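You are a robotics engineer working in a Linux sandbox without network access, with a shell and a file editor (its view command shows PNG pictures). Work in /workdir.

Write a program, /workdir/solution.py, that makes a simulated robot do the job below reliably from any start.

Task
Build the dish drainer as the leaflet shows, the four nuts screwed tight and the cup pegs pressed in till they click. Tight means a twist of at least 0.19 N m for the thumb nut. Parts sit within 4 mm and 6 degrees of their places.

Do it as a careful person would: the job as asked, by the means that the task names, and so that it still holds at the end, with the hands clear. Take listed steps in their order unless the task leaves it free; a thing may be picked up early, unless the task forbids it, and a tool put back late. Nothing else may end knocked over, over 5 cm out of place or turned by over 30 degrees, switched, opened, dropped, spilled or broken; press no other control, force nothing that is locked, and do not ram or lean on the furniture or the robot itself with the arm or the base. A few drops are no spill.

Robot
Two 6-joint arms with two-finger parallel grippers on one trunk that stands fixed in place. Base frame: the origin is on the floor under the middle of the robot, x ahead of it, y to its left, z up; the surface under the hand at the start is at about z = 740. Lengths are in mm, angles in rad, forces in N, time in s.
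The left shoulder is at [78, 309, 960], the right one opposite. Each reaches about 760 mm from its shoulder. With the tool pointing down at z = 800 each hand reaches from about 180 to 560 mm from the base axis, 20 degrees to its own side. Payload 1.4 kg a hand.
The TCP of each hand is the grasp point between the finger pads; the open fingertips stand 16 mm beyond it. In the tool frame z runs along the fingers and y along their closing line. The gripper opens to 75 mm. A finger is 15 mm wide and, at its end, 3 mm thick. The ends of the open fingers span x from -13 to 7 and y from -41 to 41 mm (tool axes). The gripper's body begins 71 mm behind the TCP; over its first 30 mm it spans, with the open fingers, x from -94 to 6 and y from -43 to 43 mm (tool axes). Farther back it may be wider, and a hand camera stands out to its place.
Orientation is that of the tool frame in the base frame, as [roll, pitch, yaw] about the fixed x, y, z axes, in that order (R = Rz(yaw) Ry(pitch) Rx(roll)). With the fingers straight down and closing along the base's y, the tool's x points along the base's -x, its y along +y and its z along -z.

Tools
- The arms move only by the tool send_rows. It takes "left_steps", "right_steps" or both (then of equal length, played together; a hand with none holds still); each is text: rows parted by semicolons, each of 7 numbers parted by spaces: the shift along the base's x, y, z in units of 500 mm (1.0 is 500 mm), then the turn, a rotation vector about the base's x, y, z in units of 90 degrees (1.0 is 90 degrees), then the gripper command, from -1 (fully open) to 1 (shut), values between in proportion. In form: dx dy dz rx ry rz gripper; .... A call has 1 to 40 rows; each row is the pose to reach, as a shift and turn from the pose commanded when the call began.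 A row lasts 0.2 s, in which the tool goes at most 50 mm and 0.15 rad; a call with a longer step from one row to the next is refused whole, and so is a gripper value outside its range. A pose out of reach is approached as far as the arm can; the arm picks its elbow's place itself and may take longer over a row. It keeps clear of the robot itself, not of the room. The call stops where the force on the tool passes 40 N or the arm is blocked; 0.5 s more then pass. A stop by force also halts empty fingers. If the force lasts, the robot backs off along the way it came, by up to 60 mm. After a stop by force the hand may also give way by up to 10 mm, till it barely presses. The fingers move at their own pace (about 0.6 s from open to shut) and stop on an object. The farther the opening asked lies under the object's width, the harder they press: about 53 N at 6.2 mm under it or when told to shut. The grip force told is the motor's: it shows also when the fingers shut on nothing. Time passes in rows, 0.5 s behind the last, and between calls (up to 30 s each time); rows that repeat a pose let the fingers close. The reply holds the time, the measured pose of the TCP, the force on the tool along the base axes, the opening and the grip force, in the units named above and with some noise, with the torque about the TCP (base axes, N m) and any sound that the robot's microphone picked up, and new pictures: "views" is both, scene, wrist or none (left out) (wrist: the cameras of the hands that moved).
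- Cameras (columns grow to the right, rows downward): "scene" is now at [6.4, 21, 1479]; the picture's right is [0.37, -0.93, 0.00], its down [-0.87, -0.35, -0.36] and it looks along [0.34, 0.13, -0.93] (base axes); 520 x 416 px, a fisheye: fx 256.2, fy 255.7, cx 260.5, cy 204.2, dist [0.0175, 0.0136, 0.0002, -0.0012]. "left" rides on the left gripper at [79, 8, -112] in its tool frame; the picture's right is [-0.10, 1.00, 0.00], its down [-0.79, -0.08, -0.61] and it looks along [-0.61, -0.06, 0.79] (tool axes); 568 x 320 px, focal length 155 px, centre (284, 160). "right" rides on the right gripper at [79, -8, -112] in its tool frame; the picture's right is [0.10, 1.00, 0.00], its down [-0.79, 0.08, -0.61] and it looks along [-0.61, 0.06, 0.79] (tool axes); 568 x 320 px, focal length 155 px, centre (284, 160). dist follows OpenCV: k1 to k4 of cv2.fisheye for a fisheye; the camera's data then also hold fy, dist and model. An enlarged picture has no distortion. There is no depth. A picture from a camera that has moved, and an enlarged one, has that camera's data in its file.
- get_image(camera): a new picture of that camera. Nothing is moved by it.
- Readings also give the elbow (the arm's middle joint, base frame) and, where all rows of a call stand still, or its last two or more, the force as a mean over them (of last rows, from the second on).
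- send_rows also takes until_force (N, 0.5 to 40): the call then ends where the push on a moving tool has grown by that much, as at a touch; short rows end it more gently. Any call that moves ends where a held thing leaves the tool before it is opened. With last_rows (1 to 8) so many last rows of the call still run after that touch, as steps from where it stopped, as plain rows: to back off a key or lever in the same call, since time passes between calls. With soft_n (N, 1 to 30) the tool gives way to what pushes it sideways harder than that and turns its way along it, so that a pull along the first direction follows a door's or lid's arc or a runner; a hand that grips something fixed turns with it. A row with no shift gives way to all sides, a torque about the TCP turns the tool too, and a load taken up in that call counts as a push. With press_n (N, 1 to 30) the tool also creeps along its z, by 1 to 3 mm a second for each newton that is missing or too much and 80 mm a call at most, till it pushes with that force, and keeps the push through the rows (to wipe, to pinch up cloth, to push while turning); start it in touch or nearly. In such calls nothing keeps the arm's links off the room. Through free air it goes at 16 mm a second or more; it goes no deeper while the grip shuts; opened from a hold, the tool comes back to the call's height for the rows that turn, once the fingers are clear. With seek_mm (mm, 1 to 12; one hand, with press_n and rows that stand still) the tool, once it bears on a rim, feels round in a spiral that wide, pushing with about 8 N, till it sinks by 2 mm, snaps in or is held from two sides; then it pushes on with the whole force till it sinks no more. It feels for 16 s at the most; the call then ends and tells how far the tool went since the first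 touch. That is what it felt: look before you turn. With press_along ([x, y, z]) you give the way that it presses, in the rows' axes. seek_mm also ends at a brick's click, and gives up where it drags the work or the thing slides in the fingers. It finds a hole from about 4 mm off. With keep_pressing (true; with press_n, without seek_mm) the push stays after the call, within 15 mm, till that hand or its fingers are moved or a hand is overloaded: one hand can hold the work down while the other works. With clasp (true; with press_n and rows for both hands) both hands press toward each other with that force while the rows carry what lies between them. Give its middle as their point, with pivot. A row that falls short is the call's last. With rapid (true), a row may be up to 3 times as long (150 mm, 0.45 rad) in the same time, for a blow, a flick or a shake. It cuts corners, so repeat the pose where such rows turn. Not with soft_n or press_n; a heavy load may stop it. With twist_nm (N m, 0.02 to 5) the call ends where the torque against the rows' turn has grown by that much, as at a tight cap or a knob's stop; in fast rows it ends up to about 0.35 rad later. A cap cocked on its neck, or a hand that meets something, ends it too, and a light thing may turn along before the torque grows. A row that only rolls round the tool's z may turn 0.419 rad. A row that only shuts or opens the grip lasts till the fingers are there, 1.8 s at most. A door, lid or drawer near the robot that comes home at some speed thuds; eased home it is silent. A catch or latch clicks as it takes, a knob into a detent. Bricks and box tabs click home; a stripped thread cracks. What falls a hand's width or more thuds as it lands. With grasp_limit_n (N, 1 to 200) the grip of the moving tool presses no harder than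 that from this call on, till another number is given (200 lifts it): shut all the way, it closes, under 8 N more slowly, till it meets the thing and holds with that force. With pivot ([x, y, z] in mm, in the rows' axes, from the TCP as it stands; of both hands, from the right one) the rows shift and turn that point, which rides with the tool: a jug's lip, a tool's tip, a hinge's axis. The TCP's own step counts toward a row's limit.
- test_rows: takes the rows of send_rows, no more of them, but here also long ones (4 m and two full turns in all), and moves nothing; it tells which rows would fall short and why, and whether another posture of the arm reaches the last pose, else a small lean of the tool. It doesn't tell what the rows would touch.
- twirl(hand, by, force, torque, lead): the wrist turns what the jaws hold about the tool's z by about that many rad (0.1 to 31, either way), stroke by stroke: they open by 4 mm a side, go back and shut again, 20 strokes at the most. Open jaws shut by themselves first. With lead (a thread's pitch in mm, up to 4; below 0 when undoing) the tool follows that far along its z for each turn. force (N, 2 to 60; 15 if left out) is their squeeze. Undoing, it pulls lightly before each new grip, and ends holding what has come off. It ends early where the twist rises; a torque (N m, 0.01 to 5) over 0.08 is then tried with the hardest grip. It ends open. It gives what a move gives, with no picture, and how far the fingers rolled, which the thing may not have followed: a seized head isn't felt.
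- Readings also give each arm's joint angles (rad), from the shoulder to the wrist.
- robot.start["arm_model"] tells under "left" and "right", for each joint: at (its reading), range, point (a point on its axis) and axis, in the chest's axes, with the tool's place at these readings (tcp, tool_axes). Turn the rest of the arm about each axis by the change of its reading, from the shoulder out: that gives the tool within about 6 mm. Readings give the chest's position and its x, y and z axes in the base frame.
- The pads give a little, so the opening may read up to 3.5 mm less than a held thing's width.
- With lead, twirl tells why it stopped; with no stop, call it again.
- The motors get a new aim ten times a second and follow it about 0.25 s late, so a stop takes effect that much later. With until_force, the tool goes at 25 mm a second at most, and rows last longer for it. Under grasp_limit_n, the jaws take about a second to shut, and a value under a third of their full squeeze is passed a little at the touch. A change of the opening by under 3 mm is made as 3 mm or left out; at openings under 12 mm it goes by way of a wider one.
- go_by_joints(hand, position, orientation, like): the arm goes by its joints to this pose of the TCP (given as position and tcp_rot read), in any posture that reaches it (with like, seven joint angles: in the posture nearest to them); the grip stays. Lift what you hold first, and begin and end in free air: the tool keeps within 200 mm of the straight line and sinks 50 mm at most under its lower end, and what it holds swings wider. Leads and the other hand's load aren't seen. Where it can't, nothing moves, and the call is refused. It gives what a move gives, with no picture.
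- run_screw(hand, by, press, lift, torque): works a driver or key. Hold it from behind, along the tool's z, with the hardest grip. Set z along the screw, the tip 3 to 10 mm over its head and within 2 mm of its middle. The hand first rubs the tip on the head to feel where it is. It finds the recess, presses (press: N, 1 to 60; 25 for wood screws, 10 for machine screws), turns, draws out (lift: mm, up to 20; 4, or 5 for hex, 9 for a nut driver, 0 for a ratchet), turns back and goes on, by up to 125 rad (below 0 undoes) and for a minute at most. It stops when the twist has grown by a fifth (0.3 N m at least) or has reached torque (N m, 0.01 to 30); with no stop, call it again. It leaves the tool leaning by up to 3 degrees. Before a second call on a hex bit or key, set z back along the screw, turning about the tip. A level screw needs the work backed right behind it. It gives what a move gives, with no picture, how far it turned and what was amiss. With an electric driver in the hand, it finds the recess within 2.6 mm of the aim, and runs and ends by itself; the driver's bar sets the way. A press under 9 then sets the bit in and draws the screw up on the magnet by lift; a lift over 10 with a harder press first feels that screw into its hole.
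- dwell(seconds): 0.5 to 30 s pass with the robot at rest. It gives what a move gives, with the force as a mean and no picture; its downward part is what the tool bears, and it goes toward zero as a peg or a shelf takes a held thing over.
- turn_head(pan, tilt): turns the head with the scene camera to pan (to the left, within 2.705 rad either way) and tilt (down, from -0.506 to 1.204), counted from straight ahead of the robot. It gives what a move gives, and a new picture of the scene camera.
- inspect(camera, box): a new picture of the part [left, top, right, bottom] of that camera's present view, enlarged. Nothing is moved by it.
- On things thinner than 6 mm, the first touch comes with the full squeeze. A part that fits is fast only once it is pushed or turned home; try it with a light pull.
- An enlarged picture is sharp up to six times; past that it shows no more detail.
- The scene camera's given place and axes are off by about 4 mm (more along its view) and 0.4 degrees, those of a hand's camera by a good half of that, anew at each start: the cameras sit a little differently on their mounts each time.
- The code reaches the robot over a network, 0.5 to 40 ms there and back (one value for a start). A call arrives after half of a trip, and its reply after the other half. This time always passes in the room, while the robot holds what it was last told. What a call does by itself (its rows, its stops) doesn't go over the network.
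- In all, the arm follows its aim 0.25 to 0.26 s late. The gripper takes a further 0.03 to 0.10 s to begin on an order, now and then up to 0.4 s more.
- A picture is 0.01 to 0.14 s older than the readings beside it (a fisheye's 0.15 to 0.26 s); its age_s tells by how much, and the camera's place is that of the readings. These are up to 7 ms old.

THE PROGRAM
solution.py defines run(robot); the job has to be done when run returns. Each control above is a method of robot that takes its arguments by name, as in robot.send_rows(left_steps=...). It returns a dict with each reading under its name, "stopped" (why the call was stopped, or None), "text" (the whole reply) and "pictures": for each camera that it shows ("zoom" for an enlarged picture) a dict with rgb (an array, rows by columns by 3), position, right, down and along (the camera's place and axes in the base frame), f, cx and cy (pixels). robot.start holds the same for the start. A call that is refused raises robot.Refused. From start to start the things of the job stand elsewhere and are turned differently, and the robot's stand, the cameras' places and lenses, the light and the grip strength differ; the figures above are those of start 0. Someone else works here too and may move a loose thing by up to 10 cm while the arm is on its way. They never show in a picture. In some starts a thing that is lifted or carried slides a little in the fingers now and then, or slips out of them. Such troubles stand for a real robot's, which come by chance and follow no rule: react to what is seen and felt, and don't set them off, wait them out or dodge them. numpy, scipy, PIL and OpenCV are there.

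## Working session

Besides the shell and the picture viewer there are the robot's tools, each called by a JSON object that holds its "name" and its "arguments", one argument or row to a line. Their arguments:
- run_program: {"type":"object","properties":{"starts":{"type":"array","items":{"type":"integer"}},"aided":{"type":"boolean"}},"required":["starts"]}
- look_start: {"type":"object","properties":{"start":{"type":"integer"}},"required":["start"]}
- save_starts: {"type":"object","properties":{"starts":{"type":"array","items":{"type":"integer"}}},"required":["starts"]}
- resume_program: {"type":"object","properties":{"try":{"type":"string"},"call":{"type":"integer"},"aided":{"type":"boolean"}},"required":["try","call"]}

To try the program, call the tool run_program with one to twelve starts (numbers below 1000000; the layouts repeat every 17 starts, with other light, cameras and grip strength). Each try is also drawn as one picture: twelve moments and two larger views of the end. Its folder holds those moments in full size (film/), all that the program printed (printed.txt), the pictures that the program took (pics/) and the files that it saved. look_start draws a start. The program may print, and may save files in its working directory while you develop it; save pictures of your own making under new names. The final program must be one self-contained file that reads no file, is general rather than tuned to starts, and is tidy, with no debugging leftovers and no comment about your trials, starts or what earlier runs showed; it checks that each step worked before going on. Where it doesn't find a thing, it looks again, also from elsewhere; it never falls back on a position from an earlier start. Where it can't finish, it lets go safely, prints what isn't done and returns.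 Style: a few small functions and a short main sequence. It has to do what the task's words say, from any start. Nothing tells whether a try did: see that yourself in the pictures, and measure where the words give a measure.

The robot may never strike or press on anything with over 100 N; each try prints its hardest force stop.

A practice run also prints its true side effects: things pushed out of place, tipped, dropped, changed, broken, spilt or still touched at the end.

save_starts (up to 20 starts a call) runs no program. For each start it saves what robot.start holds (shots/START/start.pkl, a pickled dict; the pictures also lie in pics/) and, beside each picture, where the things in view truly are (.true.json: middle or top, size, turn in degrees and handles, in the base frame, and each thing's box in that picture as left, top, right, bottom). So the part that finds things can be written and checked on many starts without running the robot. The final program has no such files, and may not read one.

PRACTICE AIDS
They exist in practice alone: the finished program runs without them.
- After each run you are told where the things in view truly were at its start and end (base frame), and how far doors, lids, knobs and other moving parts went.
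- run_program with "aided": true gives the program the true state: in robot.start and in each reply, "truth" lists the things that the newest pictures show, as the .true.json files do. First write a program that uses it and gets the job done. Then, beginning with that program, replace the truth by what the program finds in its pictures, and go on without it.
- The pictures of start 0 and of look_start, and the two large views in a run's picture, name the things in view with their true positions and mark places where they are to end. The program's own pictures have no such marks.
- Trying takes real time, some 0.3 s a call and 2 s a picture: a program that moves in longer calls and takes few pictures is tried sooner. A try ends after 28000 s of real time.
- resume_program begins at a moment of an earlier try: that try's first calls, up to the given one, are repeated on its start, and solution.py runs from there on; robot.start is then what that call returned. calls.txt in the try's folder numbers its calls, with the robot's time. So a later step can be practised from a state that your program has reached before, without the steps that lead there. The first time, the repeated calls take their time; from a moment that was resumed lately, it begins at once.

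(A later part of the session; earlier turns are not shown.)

```bash
cd /workdir; cat src/h_skills.py
```

```text
# ---------------------------------------------------------------- handling the parts

def look(world, hand, view, traced, slack, spots):
    """Fits some bodies to a view of the hand's camera and to enlargements of some spots (body, points)."""
    scene, slack = world.scene(), [loose(hand.wrist, 1.5 * PLAY)] + slack
    fit([view], traced, slack, scene, (4, 3, 2), 3)
    views = [view] + [v for v in (enlarge(world.robot, hand.name, view, apply(b.pose, p)) for b, p in spots) if v]
    share, _ = fit(views, traced, slack, scene, (5, 3, 2))
    hand.keep_play()
    debug("  look", {b.kind: round(float(s), 2) for b, s in share.items()}, *[f"{b.kind}:{gap(T, b.local) * K}" for b, T, _ in slack])  # DEV
    snap(views, traced, world, traced[0].kind)  # DEV
    return share


def around(body):
    return body, skin(body.kind)


def root_of(body):
    return body if body.parent is None else root_of(body.parent)


def landmarks(world, body):
    """The thing on the table that a body rides on, and what else stands on that; of the drainer, only the large parts."""
    root = root_of(body)
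    return [b for b in world.family(root) if b is root or root is not world.base or b.kind in ("rail", "pot")]


def standing_slack(body):
    """Hoops and pegs can lean in their holes."""
    return loose(body, SNUG + {"hoop": (0, 0, 0, 0, 0.04, 0), "peg": (0, 0, 0, 0.02, 0.02, 0)}.get(body.kind.split()[-1], np.zeros(6)))


def lose(world, part):
    part.put(part.pose)
    world.lost.add(part)
    world.untight = [nut for nut in world.untight if nut is not part]


def look_at(world, hand, part, search_mm, search_rad=0.06):
    """Finds exactly where a standing part is. A rail that was moved along itself looks much the same from close by."""
    root, *others = landmarks(world, part)
    own = [part] if part.solids and part is not root else []
    others = [b for b in others if b is not part]
    slack = [loose(b, 0.7, 0.7, 0.5, 0.01, 0.04, 0.01) for b in own] + [standing_slack(b) for b in others]
    before, view, shift = part.local, hand.view(), (search_mm, search_mm // 2 * 2 + 1)
    turn = 0 if root.kind in ROUND and not root.fallen else (search_rad, int(search_rad * 40) * 2 + 1)
    steps = lattice(shift, shift, 0, 0, 0, turn)
    best_nudge(view, own + [root] + others, root, steps @ np.kron(np.eye(2), root.pose[:3, :3]) if root.fallen else steps, world.scene(), spacing=3)
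    if own and "hoop" in part.kind:
        best_nudge(view, [part], part, lattice(0, 0, 0, 0, (0.08, 17), 0), world.scene(), spacing=3)
    if part.kind == "divider" and part is root:
        trials = [nudged(part.local, step) for step in lattice((2, 3), (2, 3), 0, 0, 0, (0.7, 11))]
        part.local = max(trials, key=lambda pose: support(view, part, pose, world.scene()))
    share = look(world, hand, view, own + [root] + others, [sliding(root, 4, 0.05)] + slack, [around((own + [root])[0])])
    usual = min([seen for place, seen in world.doubts if norm(place - root.place) < 14], default=1)
    if (root.kind == "rail" and share[root] < usual - 0.1) or max(share[b] for b in [root] + others) < 0.4:
        world.doubts.append((root.place, share[root]))
        world.lost |= {root} - {world.base}
        raise Trouble(f"the {root.kind} is not where it was")
    world.unseen[part] = world.unseen[part] + 1 if own and share[part] < 0.4 else 0
    if world.unseen[part]:
        part.local = before
        if world.unseen[part] > 2:
            lose(world, part)
        raise Trouble(f"the {part.kind} is not seen where it was")


def come_down(hand, pose):
    """Brings the open fingers down to a pose, or as near as they get without bearing on anything."""
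    idle = hand.force[2]
    hand.settle(pose)
    if hand.force[2] - idle > 5:
        debug("  touch", hand.force, hand.pose[2, 3] - pose[2, 3])  # DEV
        hand.relax(1)
    if norm((hand.pose - pose)[:3, 3]) > 6:
        raise Trouble(f"something is in the way of the {hand.name} hand")


def approach(world, hand, part, pose):
    """Finds a part, and brings the open fingers round it: to a pose that moves with it."""
    grip, on_part = GRIPS[part.kind], inv(part.pose) @ pose
    if blind(pose):
        travel(world, hand, vantage(Room(world), pose, grip.opening), grip.opening)
        look_at(world, hand, part, 16)
    travel(world, hand, withdrawn(part.pose @ on_part, grip.lift + 10), grip.opening)
    for height, search_mm in ((18, 16), (0, 4)):
        if not blind(pose):
            look_at(world, hand, part, search_mm)
        come_down(hand, withdrawn(part.pose @ on_part, height))
    debug("  there", part.kind, hand.force, gap(part.pose @ on_part, hand.pose) * K)  # DEV


def close(hand, newtons):
    hand.set_opening(0, grasp_limit_n=newtons)
    hand.send([hand.aim] * (4 if newtons < 10 else 2))


def take(world, plan):
    """Grips a part and lifts it clear of its seat. One that sticks, sits askew or slides far is set down again."""
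    hand, part, grip = plan.hand, plan.part, GRIPS[plan.part.kind]
    approach(world, hand, part, plan.take)
    close(hand, 8)
    hand.pinch.local, hand.snapped, hand.origin = frame(PAD), False, (part.local, part.parent)
    hand.seat = inv(plan.hold @ frame(PAD))
    hand.held, part.parent, part.local = part, hand.pinch, hand.seat
    hand.set_opening(0, grasp_limit_n=200)
    start = hand.pose
    hand.go(raised(start, grip.lift), 10, hold=3)
    debug("  lifted", part.kind, hand.opening, hand.force, "%.1f" % (hand.aim - hand.read)[2, 3])  # DEV
    slid = note_slide(world, hand, hand.view())
    if hand.opening > grip.width + 3 or (hand.aim - hand.read)[2, 3] > 14 or slid > SLIDE:
        hand.go(raised(start, slid), 6)
        release(world, hand, *hand.origin)
        raise Trouble(f"the {part.kind} does not come away cleanly")


def foot_of(part):
    return skin(part.kind)[skin(part.kind)[:, 2] < 25]


def crosswise(part):
    """Whether a held part has one finger on top and one underneath."""
    return abs(part.local[1, 2]) > 0.7


def note_slide(world, hand, view):
    """Finds how far the held part has slid down in the fingers. That is its seat from now on."""
    if crosswise(hand.held):
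        return 0
    part, before, scene = hand.held, hand.pinch.local, world.scene()
    points, height = apply(part.pose, skin(part.kind)), part.place[2]
    depth = int(max(points[:, 2].max() - hand.pinch.place[2], 0)) + 7
    points = points[norm(points - hand.pinch.place) < 45]
    view = enlarge(world.robot, hand.name, view, [points + 8 * UP, points - depth * UP]) or view
    unmoved = support(view, part, part.pose, scene)
    best_nudge(view, [part], hand.pinch, np.outer(np.arange(-depth, 9), np.r_[hand.pinch.pose[2, :3], 0, 0, 0]), scene, 2.5, 2)
    debug("  slide", gap(before, hand.pinch.local)[:3], "%.2f %.2f" % (unmoved, support(view, part, part.pose, scene)))  # DEV
    if norm(gap(before, hand.pinch.local)) > 3.5 and 1 - support(view, part, part.pose, scene) < 0.65 * (1 - unmoved):
        correct_depth(hand, 0)
    else:
        hand.pinch.local = before
    return height - part.place[2]


def sight(world, hand, parent, wide):
    """Finds how the held part sits in the fingers, and where the thing is that it goes into."""
    part, view, neighbours = hand.held, hand.view(), landmarks(world, parent) if parent else []
    edge_on = "hoop" in part.kind and not crosswise(part)
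    slack = [(hand.pinch, frame(PAD), [1.5, 0.3, 1.5, 0.008, 0.001 if edge_on else 0.04, 0.008])]
    slack += [sliding(parent, 1.5, 0.01)] + [standing_slack(b) for b in neighbours[1:]] if parent else []
    if wide:
        note_slide(world, hand, view)
    if wide and not edge_on:
        best_nudge(view, [part], hand.pinch, lattice((6, 9), 0, (3, 5), 0, (0.12, 9), 0), world.scene(), spacing=3)
    if wide and parent:
        best_nudge(view, neighbours, parent, lattice((14, 15), (14, 15), 0, 0, 0, (0.03, 5)), world.scene(), spacing=3)
    spots = [around(part)] if part.kind in ("rail", "nut") else [(part, np.vstack([foot_of(part), foot_of(part) - 20 * UP]))]
    share = look(world, hand, view, [part] + neighbours, slack, spots)
    world.unseen[part] = world.unseen[part] + 1 if share[part] < 0.3 else 0
    if world.unseen[part] or max([share[b] for b in neighbours], default=1) < 0.4:
        hand.pinch.local, part.local = frame(PAD), hand.seat
        raise Trouble(f"the {part.kind} or its place is not to be seen")


def shaken(T, about, row, size):
    """A pose on a rosette round T, of that size in mm."""
    way = size * np.sin(1.257 * row) * np.array([np.cos(0.27 * row), np.sin(0.27 * row), 0])
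    return shifted(turned(T, UP * 0.005 * size * np.sin(1.7 * row), about), way)


def line_up(world, hand, goal, parent):
    """Aims the held part at a pose on a parent, going by what the camera sees of both.
    A fading shake frees the joints each time, so that the mean of what they leave can be taken out."""
    part, left = hand.held, []
    for i in range(6):
        sight(world, hand, parent, i == 0)
        target = parent.pose @ goal if parent else goal
        miss = norm(apply(target, foot_of(part)) - apply(part.pose, foot_of(part))).max()
        debug("  miss", gap(target, part.pose) * K)  # DEV
        left += [gap(hand.aim, hand.read)] * (i > 0)
        aim = hand.reading_at(target @ inv(part.pose) @ hand.pose)
        hand.slide(nudged(aim, -np.mean(left, 0)) if left else aim, 8, hold=0)
        if not parent or (i > 1 and miss < 3):
            return
        hand.send([shaken(hand.aim, part.place, row + 6 * i, 3 - 0.3 * row) for row in range(11)])


def lower(hand, floor, shake):
    """Lowers the part till it rests, shaking it where it enters or sticks."""
    part, level, rows = hand.held, hand.aim, itertools.count()
    top, idle, depth, stuck = part.place[2], hand.force[2], 0, 0
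    while stuck < (6 if shake else 2):
        before = part.place[2]
        entering = shake and depth < 9
        end = top - before + (4 if entering or stuck else np.clip(before - floor, 4, 6))
        path = np.linspace(end - 4.5 if stuck else depth, end, 13 if entering or (shake and stuck) else 3)[1:]
        sizes = shake * (len(path) > 2) * np.minimum(np.arange(len(path))[::-1] / 2, 1)
        hand.send([shaken(raised(level, -z), part.place, next(rows), size) for z, size in zip(path, sizes)])
        depth, stuck = end, stuck + 1 if before - part.place[2] < 1.2 or hand.force[2] - idle > 6 else 0
        debug("  lower %.1f" % (part.place[2] - floor), stuck, "%.1f" % hand.force[2], end=";")  # DEV
        if stuck and part.place[2] - floor < (7 if part.kind == "peg" else 3.5):
            break
    debug()  # DEV


def bear_down(hand):
    """Pushes the held part down till it yields no more; the joints' friction alone can stall a lighter touch."""
    for _ in range(4):
        before = hand.read[2, 3]
        hand.push(-5 * UP, (0, 0, 0))
        debug("  bear %.1f" % (before - hand.read[2, 3]), hand.force)  # DEV
        if before - hand.read[2, 3] < 1.8:
            return


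def correct_depth(hand, error):
    """A picture tells the way to the held part better than its distance. A touch has shown its height to be out by so much,
    which says the less about that distance, the flatter the camera looks."""
    part = hand.held
    ray = unit(part.place - hand.camera.place)
    pose = shifted(part.pose, -error * ray * ray[2] / (ray[2] ** 2 + 0.05))
    hand.pinch.local = frame(PAD)
    part.put(pose, hand.pinch)


def lift_off(hand, part):
    hand.go(withdrawn(hand.pose, GRIPS[part.kind].lift + 8), 8)


def let_go(hand, part):
    """Opens the fingers by stages, so that a part has come to rest before it is free to tip, and lifts them."""
    hand.relax(-1)
    close(hand, 2)
    for _ in range(2):
        hand.set_opening(hand.opening + 3.4)
    lift_off(hand, part)


def release(world, hand, pose, parent):
    part = hand.held
    if parent is world.base and (part.kind == "nut" or (part.kind == "peg" and not hand.snapped)):
        world.untight.append(part)
    part.parent, part.local, hand.held = parent, pose, None
    let_go(hand, part)


def insert(world, hand, goal, parent):
    """Lowers the held part into its place. Where it comes to rest on the rim instead, that tells how to aim better.
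    A nut is first set on the tip of its stud on purpose, since seat and tip lie too close together to tell apart."""
    part, grip = hand.held, GRIPS[hand.held.kind]
    floor = (parent.pose @ goal)[2, 3]
    for aside, farther in [(6, 0)] * (part.kind == "nut") + [(0, mm) for mm in (0, 0, 0, 2.5, -2.5, 5, -5)]:
        ahead = unit((part.place - hand.camera.place) * (1, 1, 0)) @ parent.pose[:3, :3]
        line_up(world, hand, shifted(goal, grip.entry * UP + farther * ahead + aside * np.cross(UP, ahead)), parent)
        correct_depth(hand, 0)
        lower(hand, *((floor + grip.rim, 0) if aside else (floor, 3)))
        if part.kind == "nut":
            bear_down(hand)
        if (part.kind == "peg" and hand.snapped) or (part.kind == "divider" and part.place[2] - floor < grip.seated):
            return
        sight(world, hand, parent, True)
        debug("  seated", aside, farther, gap(parent.pose @ goal, part.pose) * K)  # DEV
        *across, height = part.place - (parent.pose @ goal)[:3, 3]
        level = np.ptp(apply(part.pose, foot_of(part) * (1, 1, 0))[:, 2]) < 7.5
        beside_stud = part.kind == "nut" and height < -grip.seated
        if height < grip.seated and norm(across) < 6 and level and not (aside or beside_stud):
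            return
        if grip.rim and abs(height - grip.rim) < 8 and (aside or part.kind != "nut"):
            correct_depth(hand, height - grip.rim)
        hand.go(raised(hand.pose, floor + grip.entry + 4 - part.place[2]), 6)
    if hand.origin[1] is None:
        hand.errand = hand.origin
        give(world, hand, *hand.errand)
        lose(world, part)
    raise Trouble(f"the {part.kind} does not go into its place")


def give(world, hand, goal, parent):
    """Sets the held part into its place on a parent, or onto the table."""
    part, grip = hand.held, GRIPS[hand.held.kind]
    entry = grip.entry if parent else 12
    variants = goal @ turns_of(part.kind)
    poses = (parent.pose if parent else np.eye(4)) @ variants @ inv(part.pose) @ hand.pose
    cost = Room(world).cost(hand, poses, grip.width + 6, entry + 8)
    goal = variants[cost.argmin()]
    travel(world, hand, raised(poses[cost.argmin()], entry + 11))
    if parent:
        insert(world, hand, goal, parent)
    else:
        with contextlib.suppress(Trouble):
            line_up(world, hand, raised(goal, entry), None)
        lower(hand, goal[2, 3], 0)
    if part.kind == "peg" and parent:
        push_home(hand)
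    release(world, hand, goal, parent)
    look_at(world, hand, part, 4)
    if parent:
        part.local = goal


def carry(world, plan, goal, parent):
    plan.hand.errand = goal, parent
    take(world, plan)
    give(world, plan.hand, goal, parent)


def back_off(world, hand):
    """After a setback: notes what has slipped, lets go of what is not being carried, and lifts the hand."""
    part = hand.held
    if part and hand.opening < THINNEST:
        hand.held = None
        if part.kind == "peg" and norm((part.place - Body(part.kind, *hand.origin).place)[:2]) < 15:
            part.local, part.parent = hand.origin
        else:
            lose(world, part)
    hand.relax()
    if not hand.held and hand.grip > 0.9:
        hand.set_opening(hand.opening + 8)
    for height in (40, 25, 10):
        clear = (raised if hand.held else withdrawn)(hand.pose, height)
        if hand.pose[2, 3] < TABLE_Z + 150 and np.isfinite(strain(hand.joints_to(clear), 0.02)):
            with contextlib.suppress(Trouble):
                hand.go(clear, 8)
            return


def push_home(hand):
    """Pushes the gripped peg straight down, harder and harder, till it clicks."""
    start = apply(hand.read, PAD)
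    for _ in range(12):
        if not hand.snapped and hand.force[2] < 30:
            hand.push(-3.5 * UP, (start - apply(hand.read, PAD)) * (0.7, 0.7, 0))
            debug("  press", apply(hand.read, PAD) - start, hand.force, hand.snapped)  # DEV


def press(world, peg):
    """Grips a peg afresh that stands in its socket, and pushes it home."""
    plan = plan_transfer(Room(world, [peg]), world.hands, peg, peg.pose)
    if not plan.hand:
        raise Trouble("there is no room to press a peg")
    approach(world, plan.hand, peg, plan.take)
    plan.hand.snapped = False
    close(plan.hand, 8)
    close(plan.hand, 200)
    push_home(plan.hand)
    let_go(plan.hand, peg)
    if not plan.hand.snapped:
        raise Trouble("a peg does not click")


def screw(world, nut):
    """Turns a nut down its stud, stroke by stroke. Once it is snug, a slow stroke has to meet the full twist."""
    base, seat = world.base, frame((*nut.local[:2, 3], FLOOR + RAIL_HEIGHT))
    turn, snug, stops = 0.0, False, 0
    cost, hand, tilt, first, last = plan_strokes(Room(world, [nut]), world.hands, (base.pose @ seat)[:3, 3])
    debug("strokes", cost, np.degrees([tilt, first, last]))  # DEV
    if np.isinf(cost):
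        raise Trouble("there is no room to turn a nut")

    def at(heading):
        return grasp(nut.place + GRIPS["nut"].heights[0] * UP, heading, tilt)

    def sweep(a, b, pace, **options):
        return hand.glide(lambda u: hand.reading_at(at(a + (b - a) * u)), pace, **options)["stopped"]

    approach(world, hand, nut, at(first))
    while turn < 60:
        close(hand, 200 if snug else 25)
        if abs(hand.opening - GRIPS["nut"].width) > 2.5:
            raise Trouble("the fingers have missed a nut")
        stopped = sweep(first, first - 0.35, 6, twist_nm=0.27) if snug else sweep(first, last, 24, twist_nm=0.2)
        now = first - wrap(first - yaw_of(hand.pose @ frame(rotation=DOWN)) - 1) - 1
        debug("  stroke", np.degrees(first - now).round(), (hand.reply[hand.name + "_torque"][2] * 100).__round__(), "!" * bool(stopped), end=";")  # DEV
        hand.set_opening(35)
        turn += first - now
        left = max(nut.local[2, 3] - seat[2, 3] - (first - now) / (2 * np.pi), 0)
        nut.local = raised(seat, left)
        if snug:
            before = base.pose
            look_at(world, hand, nut, 8, 0.3)
            debug("  turns %.2f" % (turn / 6.283), "base", gap(before, base.pose) * K)  # DEV
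            stops = stops + 1 if stopped or gap(before, base.pose)[5] < -0.06 else 0
            if stops >= (1 if left < 0.7 else 3):
                return lift_off(hand, nut)
        snug = bool(stopped) or (not snug and left == 0)
        sweep(now, first, 24)
    raise Trouble("a nut does not get tight")


def straighten(world, hoop):
    """Looks whether a hoop leans in its holes, and if so stands it upright with the fingertips. Tells whether it leaned."""
    seat = hoop.local = frame(hoop.local[:3, 3], rz(np.pi * round(yaw_of(hoop.local) / np.pi)))
    plan = plan_transfer(Room(world, [hoop]), world.hands, hoop, hoop.pose)
    if not plan.hand:
        return False
    hand, on_hoop = plan.hand, inv(hoop.pose) @ plan.take
    on_hoop = raised(on_hoop, GRIPS[hoop.kind].heights[-1] - apply(on_hoop, PAD)[2])
    travel(world, hand, raised(hoop.pose @ on_hoop, 34), 19)
    look_at(world, hand, hoop, 8)
    leaning = abs(gap(seat, hoop.local)[4]) > 0.035
    debug("lean", hoop.kind, gap(seat, hoop.local) * K, leaning)  # DEV
    if leaning:
        come_down(hand, raised(hoop.pose @ on_hoop, 18))
        look_at(world, hand, hoop, 4)
        come_down(hand, hoop.pose @ on_hoop)
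        close(hand, 8)
        hand.settle(world.base.pose @ seat @ on_hoop)
        let_go(hand, hoop)
    hoop.local = seat
    return leaning


def drag(world, plan, thing, shift):
    """Slides a thing over the table."""
    hand = plan.hand
    approach(world, hand, plan.part, plan.take)
    close(hand, 8)
    close(hand, 200)
    start = hand.pose
    with contextlib.suppress(Trouble):
        hand.go(shifted(start, shift), 8)
        hand.settle(shifted(start, shift), within=3)
    debug("  pulled", thing.kind, hand.force, hand.opening, hand.pose[:3, 3] - start[:3, 3])  # DEV
    moved = (hand.pose - start)[:3, 3] * (1, 1, 0)
    thing.local = shifted(thing.local, moved)
    world.slid[thing] += moved
    hand.relax()
    hand.set_opening(hand.opening + 14)
    lift_off(hand, plan.part)
    look_at(world, hand, thing, 16)


def slide_aside(world, thing, shift):
    """Clears a thing's way of small things and slides it. Tells whether the way could be cleared."""
    path = distance_to(hull_mask(np.vstack([extent([thing]), extent([thing]) + shift]))) < 10
    for other in small_things(world, thing):
        if in_way(thing, shift[None], other)[0]:
            cost, plan, spot = plan_rest(world, other, avoid=path)
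            if cost > 7:
                world.stuck.add(other)
                return False
            debug("rest", other.kind, other.place, spot[:3, 3], cost, plan.hand.name)  # DEV
            carry(world, plan, spot, None)
    plan = plan_drag(world, thing, shift) if shift.any() else NO_WAY
    debug("shift", shift, thing.kind, plan.cost)  # DEV
    if plan.hand:
        drag(world, plan, thing, shift)
    return True


def return_holders(world):
    """Slides the holders that were pulled aside back to near where they stood."""
    for holder in world.holders:
        way = world.slid[holder]
        shifts = np.vstack([lathe(0, 0, [(24, 0)], 12), np.zeros(3)]) - way
        cost = slide_costs(world, holder, shifts) + norm(shifts) / 100
        if norm(way) > ASTRAY and np.isfinite(cost.min()):
            slide_aside(world, holder, shifts[cost.argmin()])
```

```bash
cd /workdir; cat src/f_plan.py
```

```text
# ---------------------------------------------------------------- planning

Grip = collections.namedtuple("Grip", "heights opening width headings turns offsets give lift entry rim seated")
EVERY_WAY, BOTH_WAYS = np.arange(0, 360, 15), (0, 180)
TWIST = [15, -15, 30, -30]
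# Where the pads take each part and how far askew they may, only to move it over the table; the heights that clear its seats;
# how much too high it rests on the rim of its place, and under which height it must be inside.
GRIPS = {"rail": Grip((11,), 36, 24, (0,), BOTH_WAYS, (0, 25, -25, 50, -50, 105, -105), [], 15, 37, None, 6),
         "nut": Grip((9.5,), 38, 25, (0,), EVERY_WAY, (0,), [], 15, 11, 6, 3),
         "tall hoop": Grip((107, 116), 26, 12, (90,), BOTH_WAYS, (0,), [], 36, 27, 20, 10),
         "low hoop": Grip((73, 82, 84), 26, 12, (90,), BOTH_WAYS, (0,), [], 36, 27, 20, 10),
         "peg": Grip((85,), 34, 16, (0,), EVERY_WAY, (0,), [], 22, 21, 14.5, 9.5),
         "pot": Grip((50, 68), 75, 56, (0,), EVERY_WAY, (0,), [], 35, 16, 9.2, 4.6),
         "divider": Grip((85,), 40, 22, (0, 90), BOTH_WAYS, (0,), TWIST, 15, 84, 76, 10),
         "rim": Grip((17.5,), 20, 4, (0,), BOTH_WAYS, (0, 15, -15, 30, -30), [], 25, 25, None, None)}
TILTS = np.radians([-20, -10, 0, 10, 20, 28, 35, 42, 48, 52, 55, 58, 63])
SLIDE, ASTRAY, OVERHANG = 9.5, 38.0, {"base": 36, "hoop holder": 90}
Transfer = collections.namedtuple("Transfer", "cost hand part take hold")
NO_WAY = Transfer(np.inf, None, None, None, None)


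def hand_skin(opening):
    return np.vstack([skin("finger+") + (0, opening / 2, 0), skin("finger-") - (0, opening / 2, 0), skin("palm")])


def grasp(point, heading, tilt):
    """The tool's pose that has a point between the pads; nearer their tips where the tool leans far."""
    return tool_pose(point, heading, tilt) @ frame(-PAD - np.clip(17 * tilt - 13, 0, 3.5) * UP)


def withdrawn(T, mm):
    """The tool's pose moved off what is between the fingers: upward, or backward where one finger lies under it."""
    closing = T[:3, 1]
    return shifted(T, mm * (UP - closing[2] * closing - 0.6 * abs(closing[2]) * T[:3, 2]))


def tilt_cost(poses):
    """A cost for the tool's lean; higher where its bulky side is the lower one."""
    return (np.arccos(np.clip(-poses[..., 2, 2], -1, 1)) * np.where(poses[..., 2, 0] > 0.1, 1.5, 1) / 0.6) ** 2 / 2


def map_pixels(points):
    return (MAP_CORNER - points[:, :2])[:, ::-1] / CELL


def hull_mask(points):
    mask = np.zeros(MAP_SIZE, np.uint8)
    fill(mask, map_pixels(points), 1)
    return mask > 0


def off_plate(points):
    """How far some points keep off the margin round the robot's plate."""
    x, z = points[..., 0], points[..., 2]
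    return np.hypot(np.maximum(x - PLATE_X, 0), z - z.clip(*PLATE_Z)).min(-1) - PLATE_MARGIN


def blind(poses):
    """Whether the robot's plate may hide the fingertips from the hand's camera."""
    return off_plate(carried(poses, np.linspace(EYE, PAD, 12))) < -4


class Room:
    """The heights of all that stands around, widened by a tight and by a roomy margin.
    After a setback its costs are shuffled a little, so that the next try is not the same."""

    def __init__(self, world, without=()):
        heights = world.clutter.copy()
        solids = [apply(body.pose, solid.corners) for body in world.standing(without) for solid in body.solids if solid.bulk]
        for points in sorted(solids, key=lambda points: points[:, 2].max()):
            fill(heights, map_pixels(points), float(points[:, 2].max()))
        self.heights, self.whim = np.maximum(heights, world.clutter), world.whim
        self.tight, self.roomy = [cv2.dilate(self.heights, cv2.getStructuringElement(cv2.MORPH_ELLIPSE, (k, k))) for k in (3, 13)]

    def clearance(self, poses, points, roomy=False):
        """How far some points, which ride on the poses, stay above things and off the robot's plate."""
        p = carried(poses, points)
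        return np.minimum((p[..., 2] - (self.roomy if roomy else self.tight)[cells_of(p)]).min(-1), off_plate(p))

    def cost(self, hand, poses, opening, lift):
        """How awkward it is for a hand to come down by the lift to each pose; infinite if it cannot."""
        cost = np.maximum(strain(hand.joints_to(poses)), strain(hand.joints_to(raised(poses, lift))))
        fine, points = np.isfinite(cost), hand_skin(opening)
        tight, roomy = self.clearance(poses[fine], points), self.clearance(poses[fine], points[points[:, 2] < -15], True)
        cost[fine] += np.where(tight < -0.5, np.inf, np.clip(1 - roomy / 10, 0, 1.5)) + 2 * blind(poses[fine])
        return cost + tilt_cost(poses) + min(self.whim, 1) * np.random.default_rng(self.whim).random(cost.shape)


def exits(room, hand, T, points):
    """Postures with room around them that lie in a straight, rising line from a pose; and what each line costs."""
    inward = unit((shoulder(hand.name) - T[:3, 3]) * (1, 1, 0))
    ways = [UP, UP + 0.4 * inward, UP + inward, UP + (0.7, 0, 0), UP + (2, 0, 0)]
    for height, way in [(0, UP), *itertools.product((20, 45, 75, 110, 150, 200), ways)]:
        poses = np.array([shifted(T, u * way) for u in np.linspace(0, height, int(height * norm(way) / 5) + 1)])
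        postures, clear, plate = hand.joints_to(poses), room.clearance(poses, points), off_plate(carried(poses, points))
        reachable = np.isfinite(postures[-1]).all() and np.isfinite(strain(postures[1:], 0.02)).all()
        free = clear.min() >= min(clear[0], 2) and plate.min() >= min(plate[0], 16)
        if reachable and free and room.clearance(poses[-1], points, True) > 12:
            yield postures[-1], height * (1 + norm(way - UP)) / 2 + 20 * (room.clearance(poses, points, True) < 5).sum()


def vantage(room, pose, opening):
    """A pose with room around it, turned like a blind one, that has the camera ahead of the robot's plate."""
    poses = np.array([shifted(pose, (PLATE_X + 15 - apply(pose, EYE)[0], 0, z)) for z in range(30, 200, 15)])
    return poses[(room.clearance(poses, hand_skin(opening), True) > 12).argmax()]


def turns_of(kind):
    return np.array([frame(rotation=rz(a)) for a in np.radians(GRIPS[kind].turns)])


def holds_on(part):
    """The tool's poses on a part that can hold it, and how awkward each is.
    A fallen pot may be taken from any side, a fallen hoop also by the top and the underside of its sleeve."""
    grip = GRIPS[part.kind]
    ways = [(grasp((x, 0, z), heading, tilt), (x / 45) ** 2 + min((z - grip.heights[0]) / 8, 1.5))
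            for heading, tilt, x, z in itertools.product(np.radians(grip.headings), TILTS, grip.offsets, grip.heights)]
    if part.fallen and part.kind == "pot":
        ways += [(tool_pose((0, 0, 50), 0, tilt) @ frame(-PAD), 0) for tilt in np.radians(np.arange(70, 340, 10))]
    if part.fallen and "hoop" in part.kind:
        ways += [(frame(part.solids[0].centre, ry(np.pi / 2)) @ grasp((0, 0, z), heading, tilt), z / 2)
                 for heading, tilt, z in itertools.product((-np.pi / 2, np.pi / 2), TILTS, (0, 1.5, 3))]
    return map(np.array, zip(*ways))


def plan_transfer(room, hands, part, goal, room_there=None):
    """The easiest way for one hand to take a part and set it at a goal: the tool's pose there and on the part."""
    grip, best, (holds, way_cost) = GRIPS[part.kind], NO_WAY._replace(part=part), holds_on(part)
    variants = turns_of(part.kind) @ holds[:, None]
    onto_table = goal[2, 3] < TABLE_Z + 1
    gives = np.radians([0] + grip.give * bool(onto_table))
    takes = part.pose @ np.array([frame(rotation=rz(a)) for a in gives]) @ variants[:, :, None]
    way_cost += 6 * (part.kind == "pot" and part.fallen and not onto_table)
    entry = 15 if onto_table else grip.entry
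    for hand in hands:
        take = (room.cost(hand, takes, grip.opening, grip.lift) + (gives / 0.3) ** 2).reshape(len(holds), -1)
        cost = way_cost + take.min(1) + (room_there or room).cost(hand, goal @ variants, grip.width + 6, entry + 8).min(1)
        for i in cost.argsort()[:4]:
            pose = takes[i].reshape(-1, 4, 4)[take[i].argmin()]
            if cost[i] < best.cost and any(exits(room, hand, raised(pose, grip.lift), hand_skin(grip.opening))):
                best = Transfer(cost[i], hand, part, pose, holds[i])
    return best


def stretch(*places):
    """How far one arm has to stretch to get to all these places."""
    return np.min([sum(np.maximum(norm((p - shoulder(hand))[..., :2]) - 430, 0) for p in places) for hand in SIDE], 0) / 80


def ways_to_rest(part, yaws):
    """How a part may be set down at the origin: upright at some yaws, and a fallen pot or hoop also on its side."""
    upright = [on_table(0, 0, yaw) for yaw in yaws if "hoop" not in part.kind]
    lying = frame(rotation=ry(np.pi / 2)) @ frame(-skin(part.kind).mean(0))
    return upright + [settled(part.kind, on_table(0, 0, k * np.pi / 2) @ lying) for k in range(4) if part.fallen and part.kind != "rail"]


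def plan_rest(world, part, goal=None, avoid=None):
    """A free place on the table to set a part down: out of a mask's way, or on the way to a goal."""
    room, here = Room(world, [part]), part.pose
    taken = (room.heights > TABLE_Z) | ~world.table | (avoid if avoid is not None else False)
    space = distance_to(taken)[::10, ::10].ravel()
    spots = MAP[::10, ::10].reshape(-1, 3)
    rank = stretch(spots, part.place) + stretch(spots, spots if goal is None else goal[:3, 3])
    rank += np.maximum(60 - space, 0) / 20 + norm(spots - part.place) / 400
    rank[(space < min(GRIPS[part.kind].width, 30) + 5) | (norm(spots - part.place) < 30)] = np.inf
    best, ways = (np.inf, None, None), ways_to_rest(part, {yaw_of(here), yaw_of(here if goal is None or part.kind in ROUND else goal)})
    for _ in range(14):
        i = rank.argmin()
        if np.isinf(rank[i]):
            break
        for spot in [shifted(way, spots[i] * (1, 1, 0)) for way in ways]:
            if room.clearance(spot, skin(part.kind), True) < -1:
                continue
            first = plan_transfer(room, world.hands, part, spot)
            cost = first.cost + rank[i] / 2
            if goal is not None and cost < best[0]:
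                cost += plan_transfer(room, world.hands, Body(part.kind, spot), goal).cost
            best = min(best, (cost, first, spot), key=lambda option: option[0])
        rank[norm(spots - spots[i]) < 45] = np.inf
    return best


def free_spot(world, hand):
    """The roomiest place on the table within a hand's easy reach."""
    space = distance_to((Room(world).heights > TABLE_Z) | ~world.table) - abs(norm((MAP - shoulder(hand.name))[..., :2]) - 380) / 3
    return on_table(*MAP[np.unravel_index(space.argmax(), MAP_SIZE)][:2], yaw_of(hand.held.pose))


def small_things(world, but):
    return [b for b in world.standing([but]) if b.parent is None and b.kind in ("nut", "pot", "divider")]


def in_way(thing, shifts, other):
    """For each of some shifts of a thing, whether another, small one lies in its way."""
    path = shifts[:, None] * np.linspace(0.1, 1, 12)[:, None]
    beside = abs(apply(inv(thing.pose), other.place - path)[..., :2]) - skin(thing.kind)[:, :2].max(0)
    now = abs(apply(inv(thing.pose), other.place)[:2]) - skin(thing.kind)[:, :2].max(0)
    return norm(beside.clip(0)).min(1) < min(norm(skin(other.kind)[:, :2]).max() + 12, norm(now.clip(0)) - 0.5)


def slide_costs(world, thing, shifts):
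    """What it costs to clear the way for each of some shifts of a thing; infinite if it would meet something large,
    end hard by a loose rail or under the robot, or hang too far over the table's edge."""
    small, side = small_things(world, thing), np.linspace(-1, 1, 21)
    edge = np.vstack([corners(side, (-1, 1), [0]), corners((-1, 1), side, [0])]) * (skin(thing.kind).max(0) + 3)
    path, cost = shifts[:, None] * np.linspace(0, 1, 12)[:, None], np.zeros(len(shifts))
    rails = [hull_mask(extent([b])) for b in world.standing([thing, world.base]) if b.kind == "rail"]
    tests = [(Room(world, [thing] + small).heights > TABLE_Z, edge, path), (MAP[..., 0] < 215, edge, path[:, [0, -1]]),
             (distance_to(world.table) > OVERHANG.get(thing.kind, 12), edge, path[:, [0, -1]])]
    for mask, points, where in tests + [(distance_to(rail) < 14, edge, path[:, [0, -1]]) for rail in rails]:
        touching = mask[cells_of(apply(thing.pose, points) + where[:, :, None])].sum(-1)
        cost[(touching > touching[:, :1]).any(1)] = np.inf
    for other in small:
        cost[in_way(thing, shifts, other)] += np.inf if other in world.stuck or thing.kind in GRIPS else 1.5
    return cost


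def plan_shift(world, jobs):
    """Where to slide the base so that jobs (hands, point on the base, weight) come within easy reach."""
    shifts = corners(np.arange(-220, 31, 10), np.arange(-200, 201, 10), [0])
    cost = (norm(shifts) > 0) * 2 * len(world.family(world.base)) + norm(shifts) / 150 + slide_costs(world, world.base, shifts)
    for hands, point, weight in jobs:
        reach = np.min([norm((apply(world.base.pose, point) + shifts - shoulder(hand))[:, :2]) for hand in hands], 0)
        cost += weight * (np.maximum(reach - 450, 0) / 50) ** 2
    return shifts[cost.argmin()]


def plan_drag(world, thing, shift):
    """The easiest way to slide a thing: the base by its rim, a holder by what it holds, a part by itself."""
    handles, lead = [body for body in world.family(thing) if body.kind in GRIPS], np.zeros(3)
    if thing is world.base:
        way = shift @ thing.pose[:3, :3]
        lead = way / (abs(way[:2]) / (148, 108)).max()
        handles = [Body("rim", frame((np.clip(lead[0], -125, 125), np.copysign(108, way[1]), 0)), thing),
                   Body("rim", frame((np.copysign(148, way[0]), np.clip(lead[1], -85, 85), 0), rz(np.pi / 2)), thing)]
    plans = [plan_transfer(Room(world, [h]), world.hands, h, shifted(h.pose, shift), Room(world, [thing] + small_things(world, thing)))
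             for h in handles]
    return min(plans, default=NO_WAY, key=lambda plan: plan.cost + norm(plan.part.place - apply(thing.pose, lead)) / 40)


def plan_room(world, part, cost_then):
    """Which neighbour of a part to slide, and how, so that a cost falls most.
    A holder goes far only if it will still hold something to pull it back by."""
    best = (np.inf, None, None)
    for thing in [b for b in world.standing()[:-1] if b.parent is None and b is not part]:
        here, far = thing.local, thing in world.holders and any(b.kind != part.kind for b in world.family(thing)[1:])
        if norm(apply(here, skin(thing.kind)) - part.place).min() > 150 and thing is not world.base:
            continue
        shifts = lathe(0, 0, [(32, 0)] + [(60, 0), (90, 0), (120, 0)] * far, 8) @ here[:3, :3].T
        for shift, cost in zip(shifts, slide_costs(world, thing, shifts) + norm(shifts) / 150):
            astray = thing in world.holders and norm(world.slid[thing] + shift) > ASTRAY
            if cost < best[0] and (far or not astray):
                thing.local = shifted(here, shift)
                cost, thing.local = cost + cost_then() + 0.6 * astray, here
                if cost < best[0]:
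                    best = min(best, (cost + plan_drag(world, thing, shift).cost / 2, thing, shift), key=lambda option: option[0])
    return best


def plan_strokes(room, hands, nut):
    """The hand, its tilt and the range of headings for turning a nut clockwise."""
    headings, best = np.radians(np.arange(360, -360, -6)), (np.inf, None, 0, 0, 0)
    for hand, tilt in itertools.product(hands, TILTS[TILTS > -0.1]):
        poses = np.array([grasp(nut + GRIPS["nut"].heights[0] * UP, heading, tilt) for heading in headings[:60]])
        cost = np.tile(room.cost(hand, poses, 34, 25) + tilt_cost(poses), 2)
        for steps in range(6, 27, 2):
            worst = np.lib.stride_tricks.sliding_window_view(cost, steps + 1).max(1)
            i = worst.argmin()
            if worst[i] + 30 / steps < best[0]:
                best = (worst[i] + 30 / steps, hand, tilt, headings[i], headings[i + steps])
    return best


def plan_route(room, hand, goal, opening):
    """Joint postures that lead the hand, and what it holds, from above where it is to above a goal."""
    points = hand_skin(opening)
    if hand.held:
        held = apply(hand.held.pose, skin(hand.held.kind))
        points = np.vstack([points, apply(inv(hand.pose), np.vstack([held, held - SLIDE * UP]))])
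    starts, ends = [list(exits(room, hand, T, points)) for T in (hand.pose, goal)]
    draws = np.random.default_rng(0).uniform((220, -150, 830, -2.6, -0.1), (520, 480, 1100, 2.6, 0.6), (300, 5))
    poses = np.array([tool_pose(draw[:3] * (1, SIDE[hand.name], 1), *draw[3:]) for draw in draws])
    poses = poses[np.isfinite(strain(hand.joints_to(poses)))]
    stops = np.array([q for q, _ in ends + starts] + list(hand.joints_to(poses[room.clearance(poses, points, True) > 20])))
    length = norm((stops[:, None] - stops) * (400, 350, 300, 200, 200, 130)) + 40
    to_go = (length[:, :len(ends)] + [extra for _, extra in ends]).min(1, initial=np.inf)
    to_go[:len(ends)] = [extra for _, extra in ends]
    queue, reached = sorted((extra + to_go[i], extra, [i]) for i, (_, extra) in enumerate(starts, len(ends))), set()
    for _ in range(6000):
        if not queue or not ends:
            break
        _, so_far, path = heapq.heappop(queue)
        if path[-1] in reached:
            continue
        if len(path) > 1:
            leg = np.linspace(*stops[path[-2:]], int(length[path[-2], path[-1]] / 16))[1:-1]
            if any(room.clearance(hand.true_pose(q), points, True) < 12 for q in [*leg[2::4], *leg]):
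                continue
        if path[-1] < len(ends):
            return stops[path]
        reached.add(path[-1])
        for i, step in enumerate(length[path[-1]]):
            if i not in reached:
                heapq.heappush(queue, (so_far + step + to_go[i], so_far + step, path + [i]))
    raise Trouble(f"the {hand.name} hand finds no free way to {goal[:3, 3].round()}")
```

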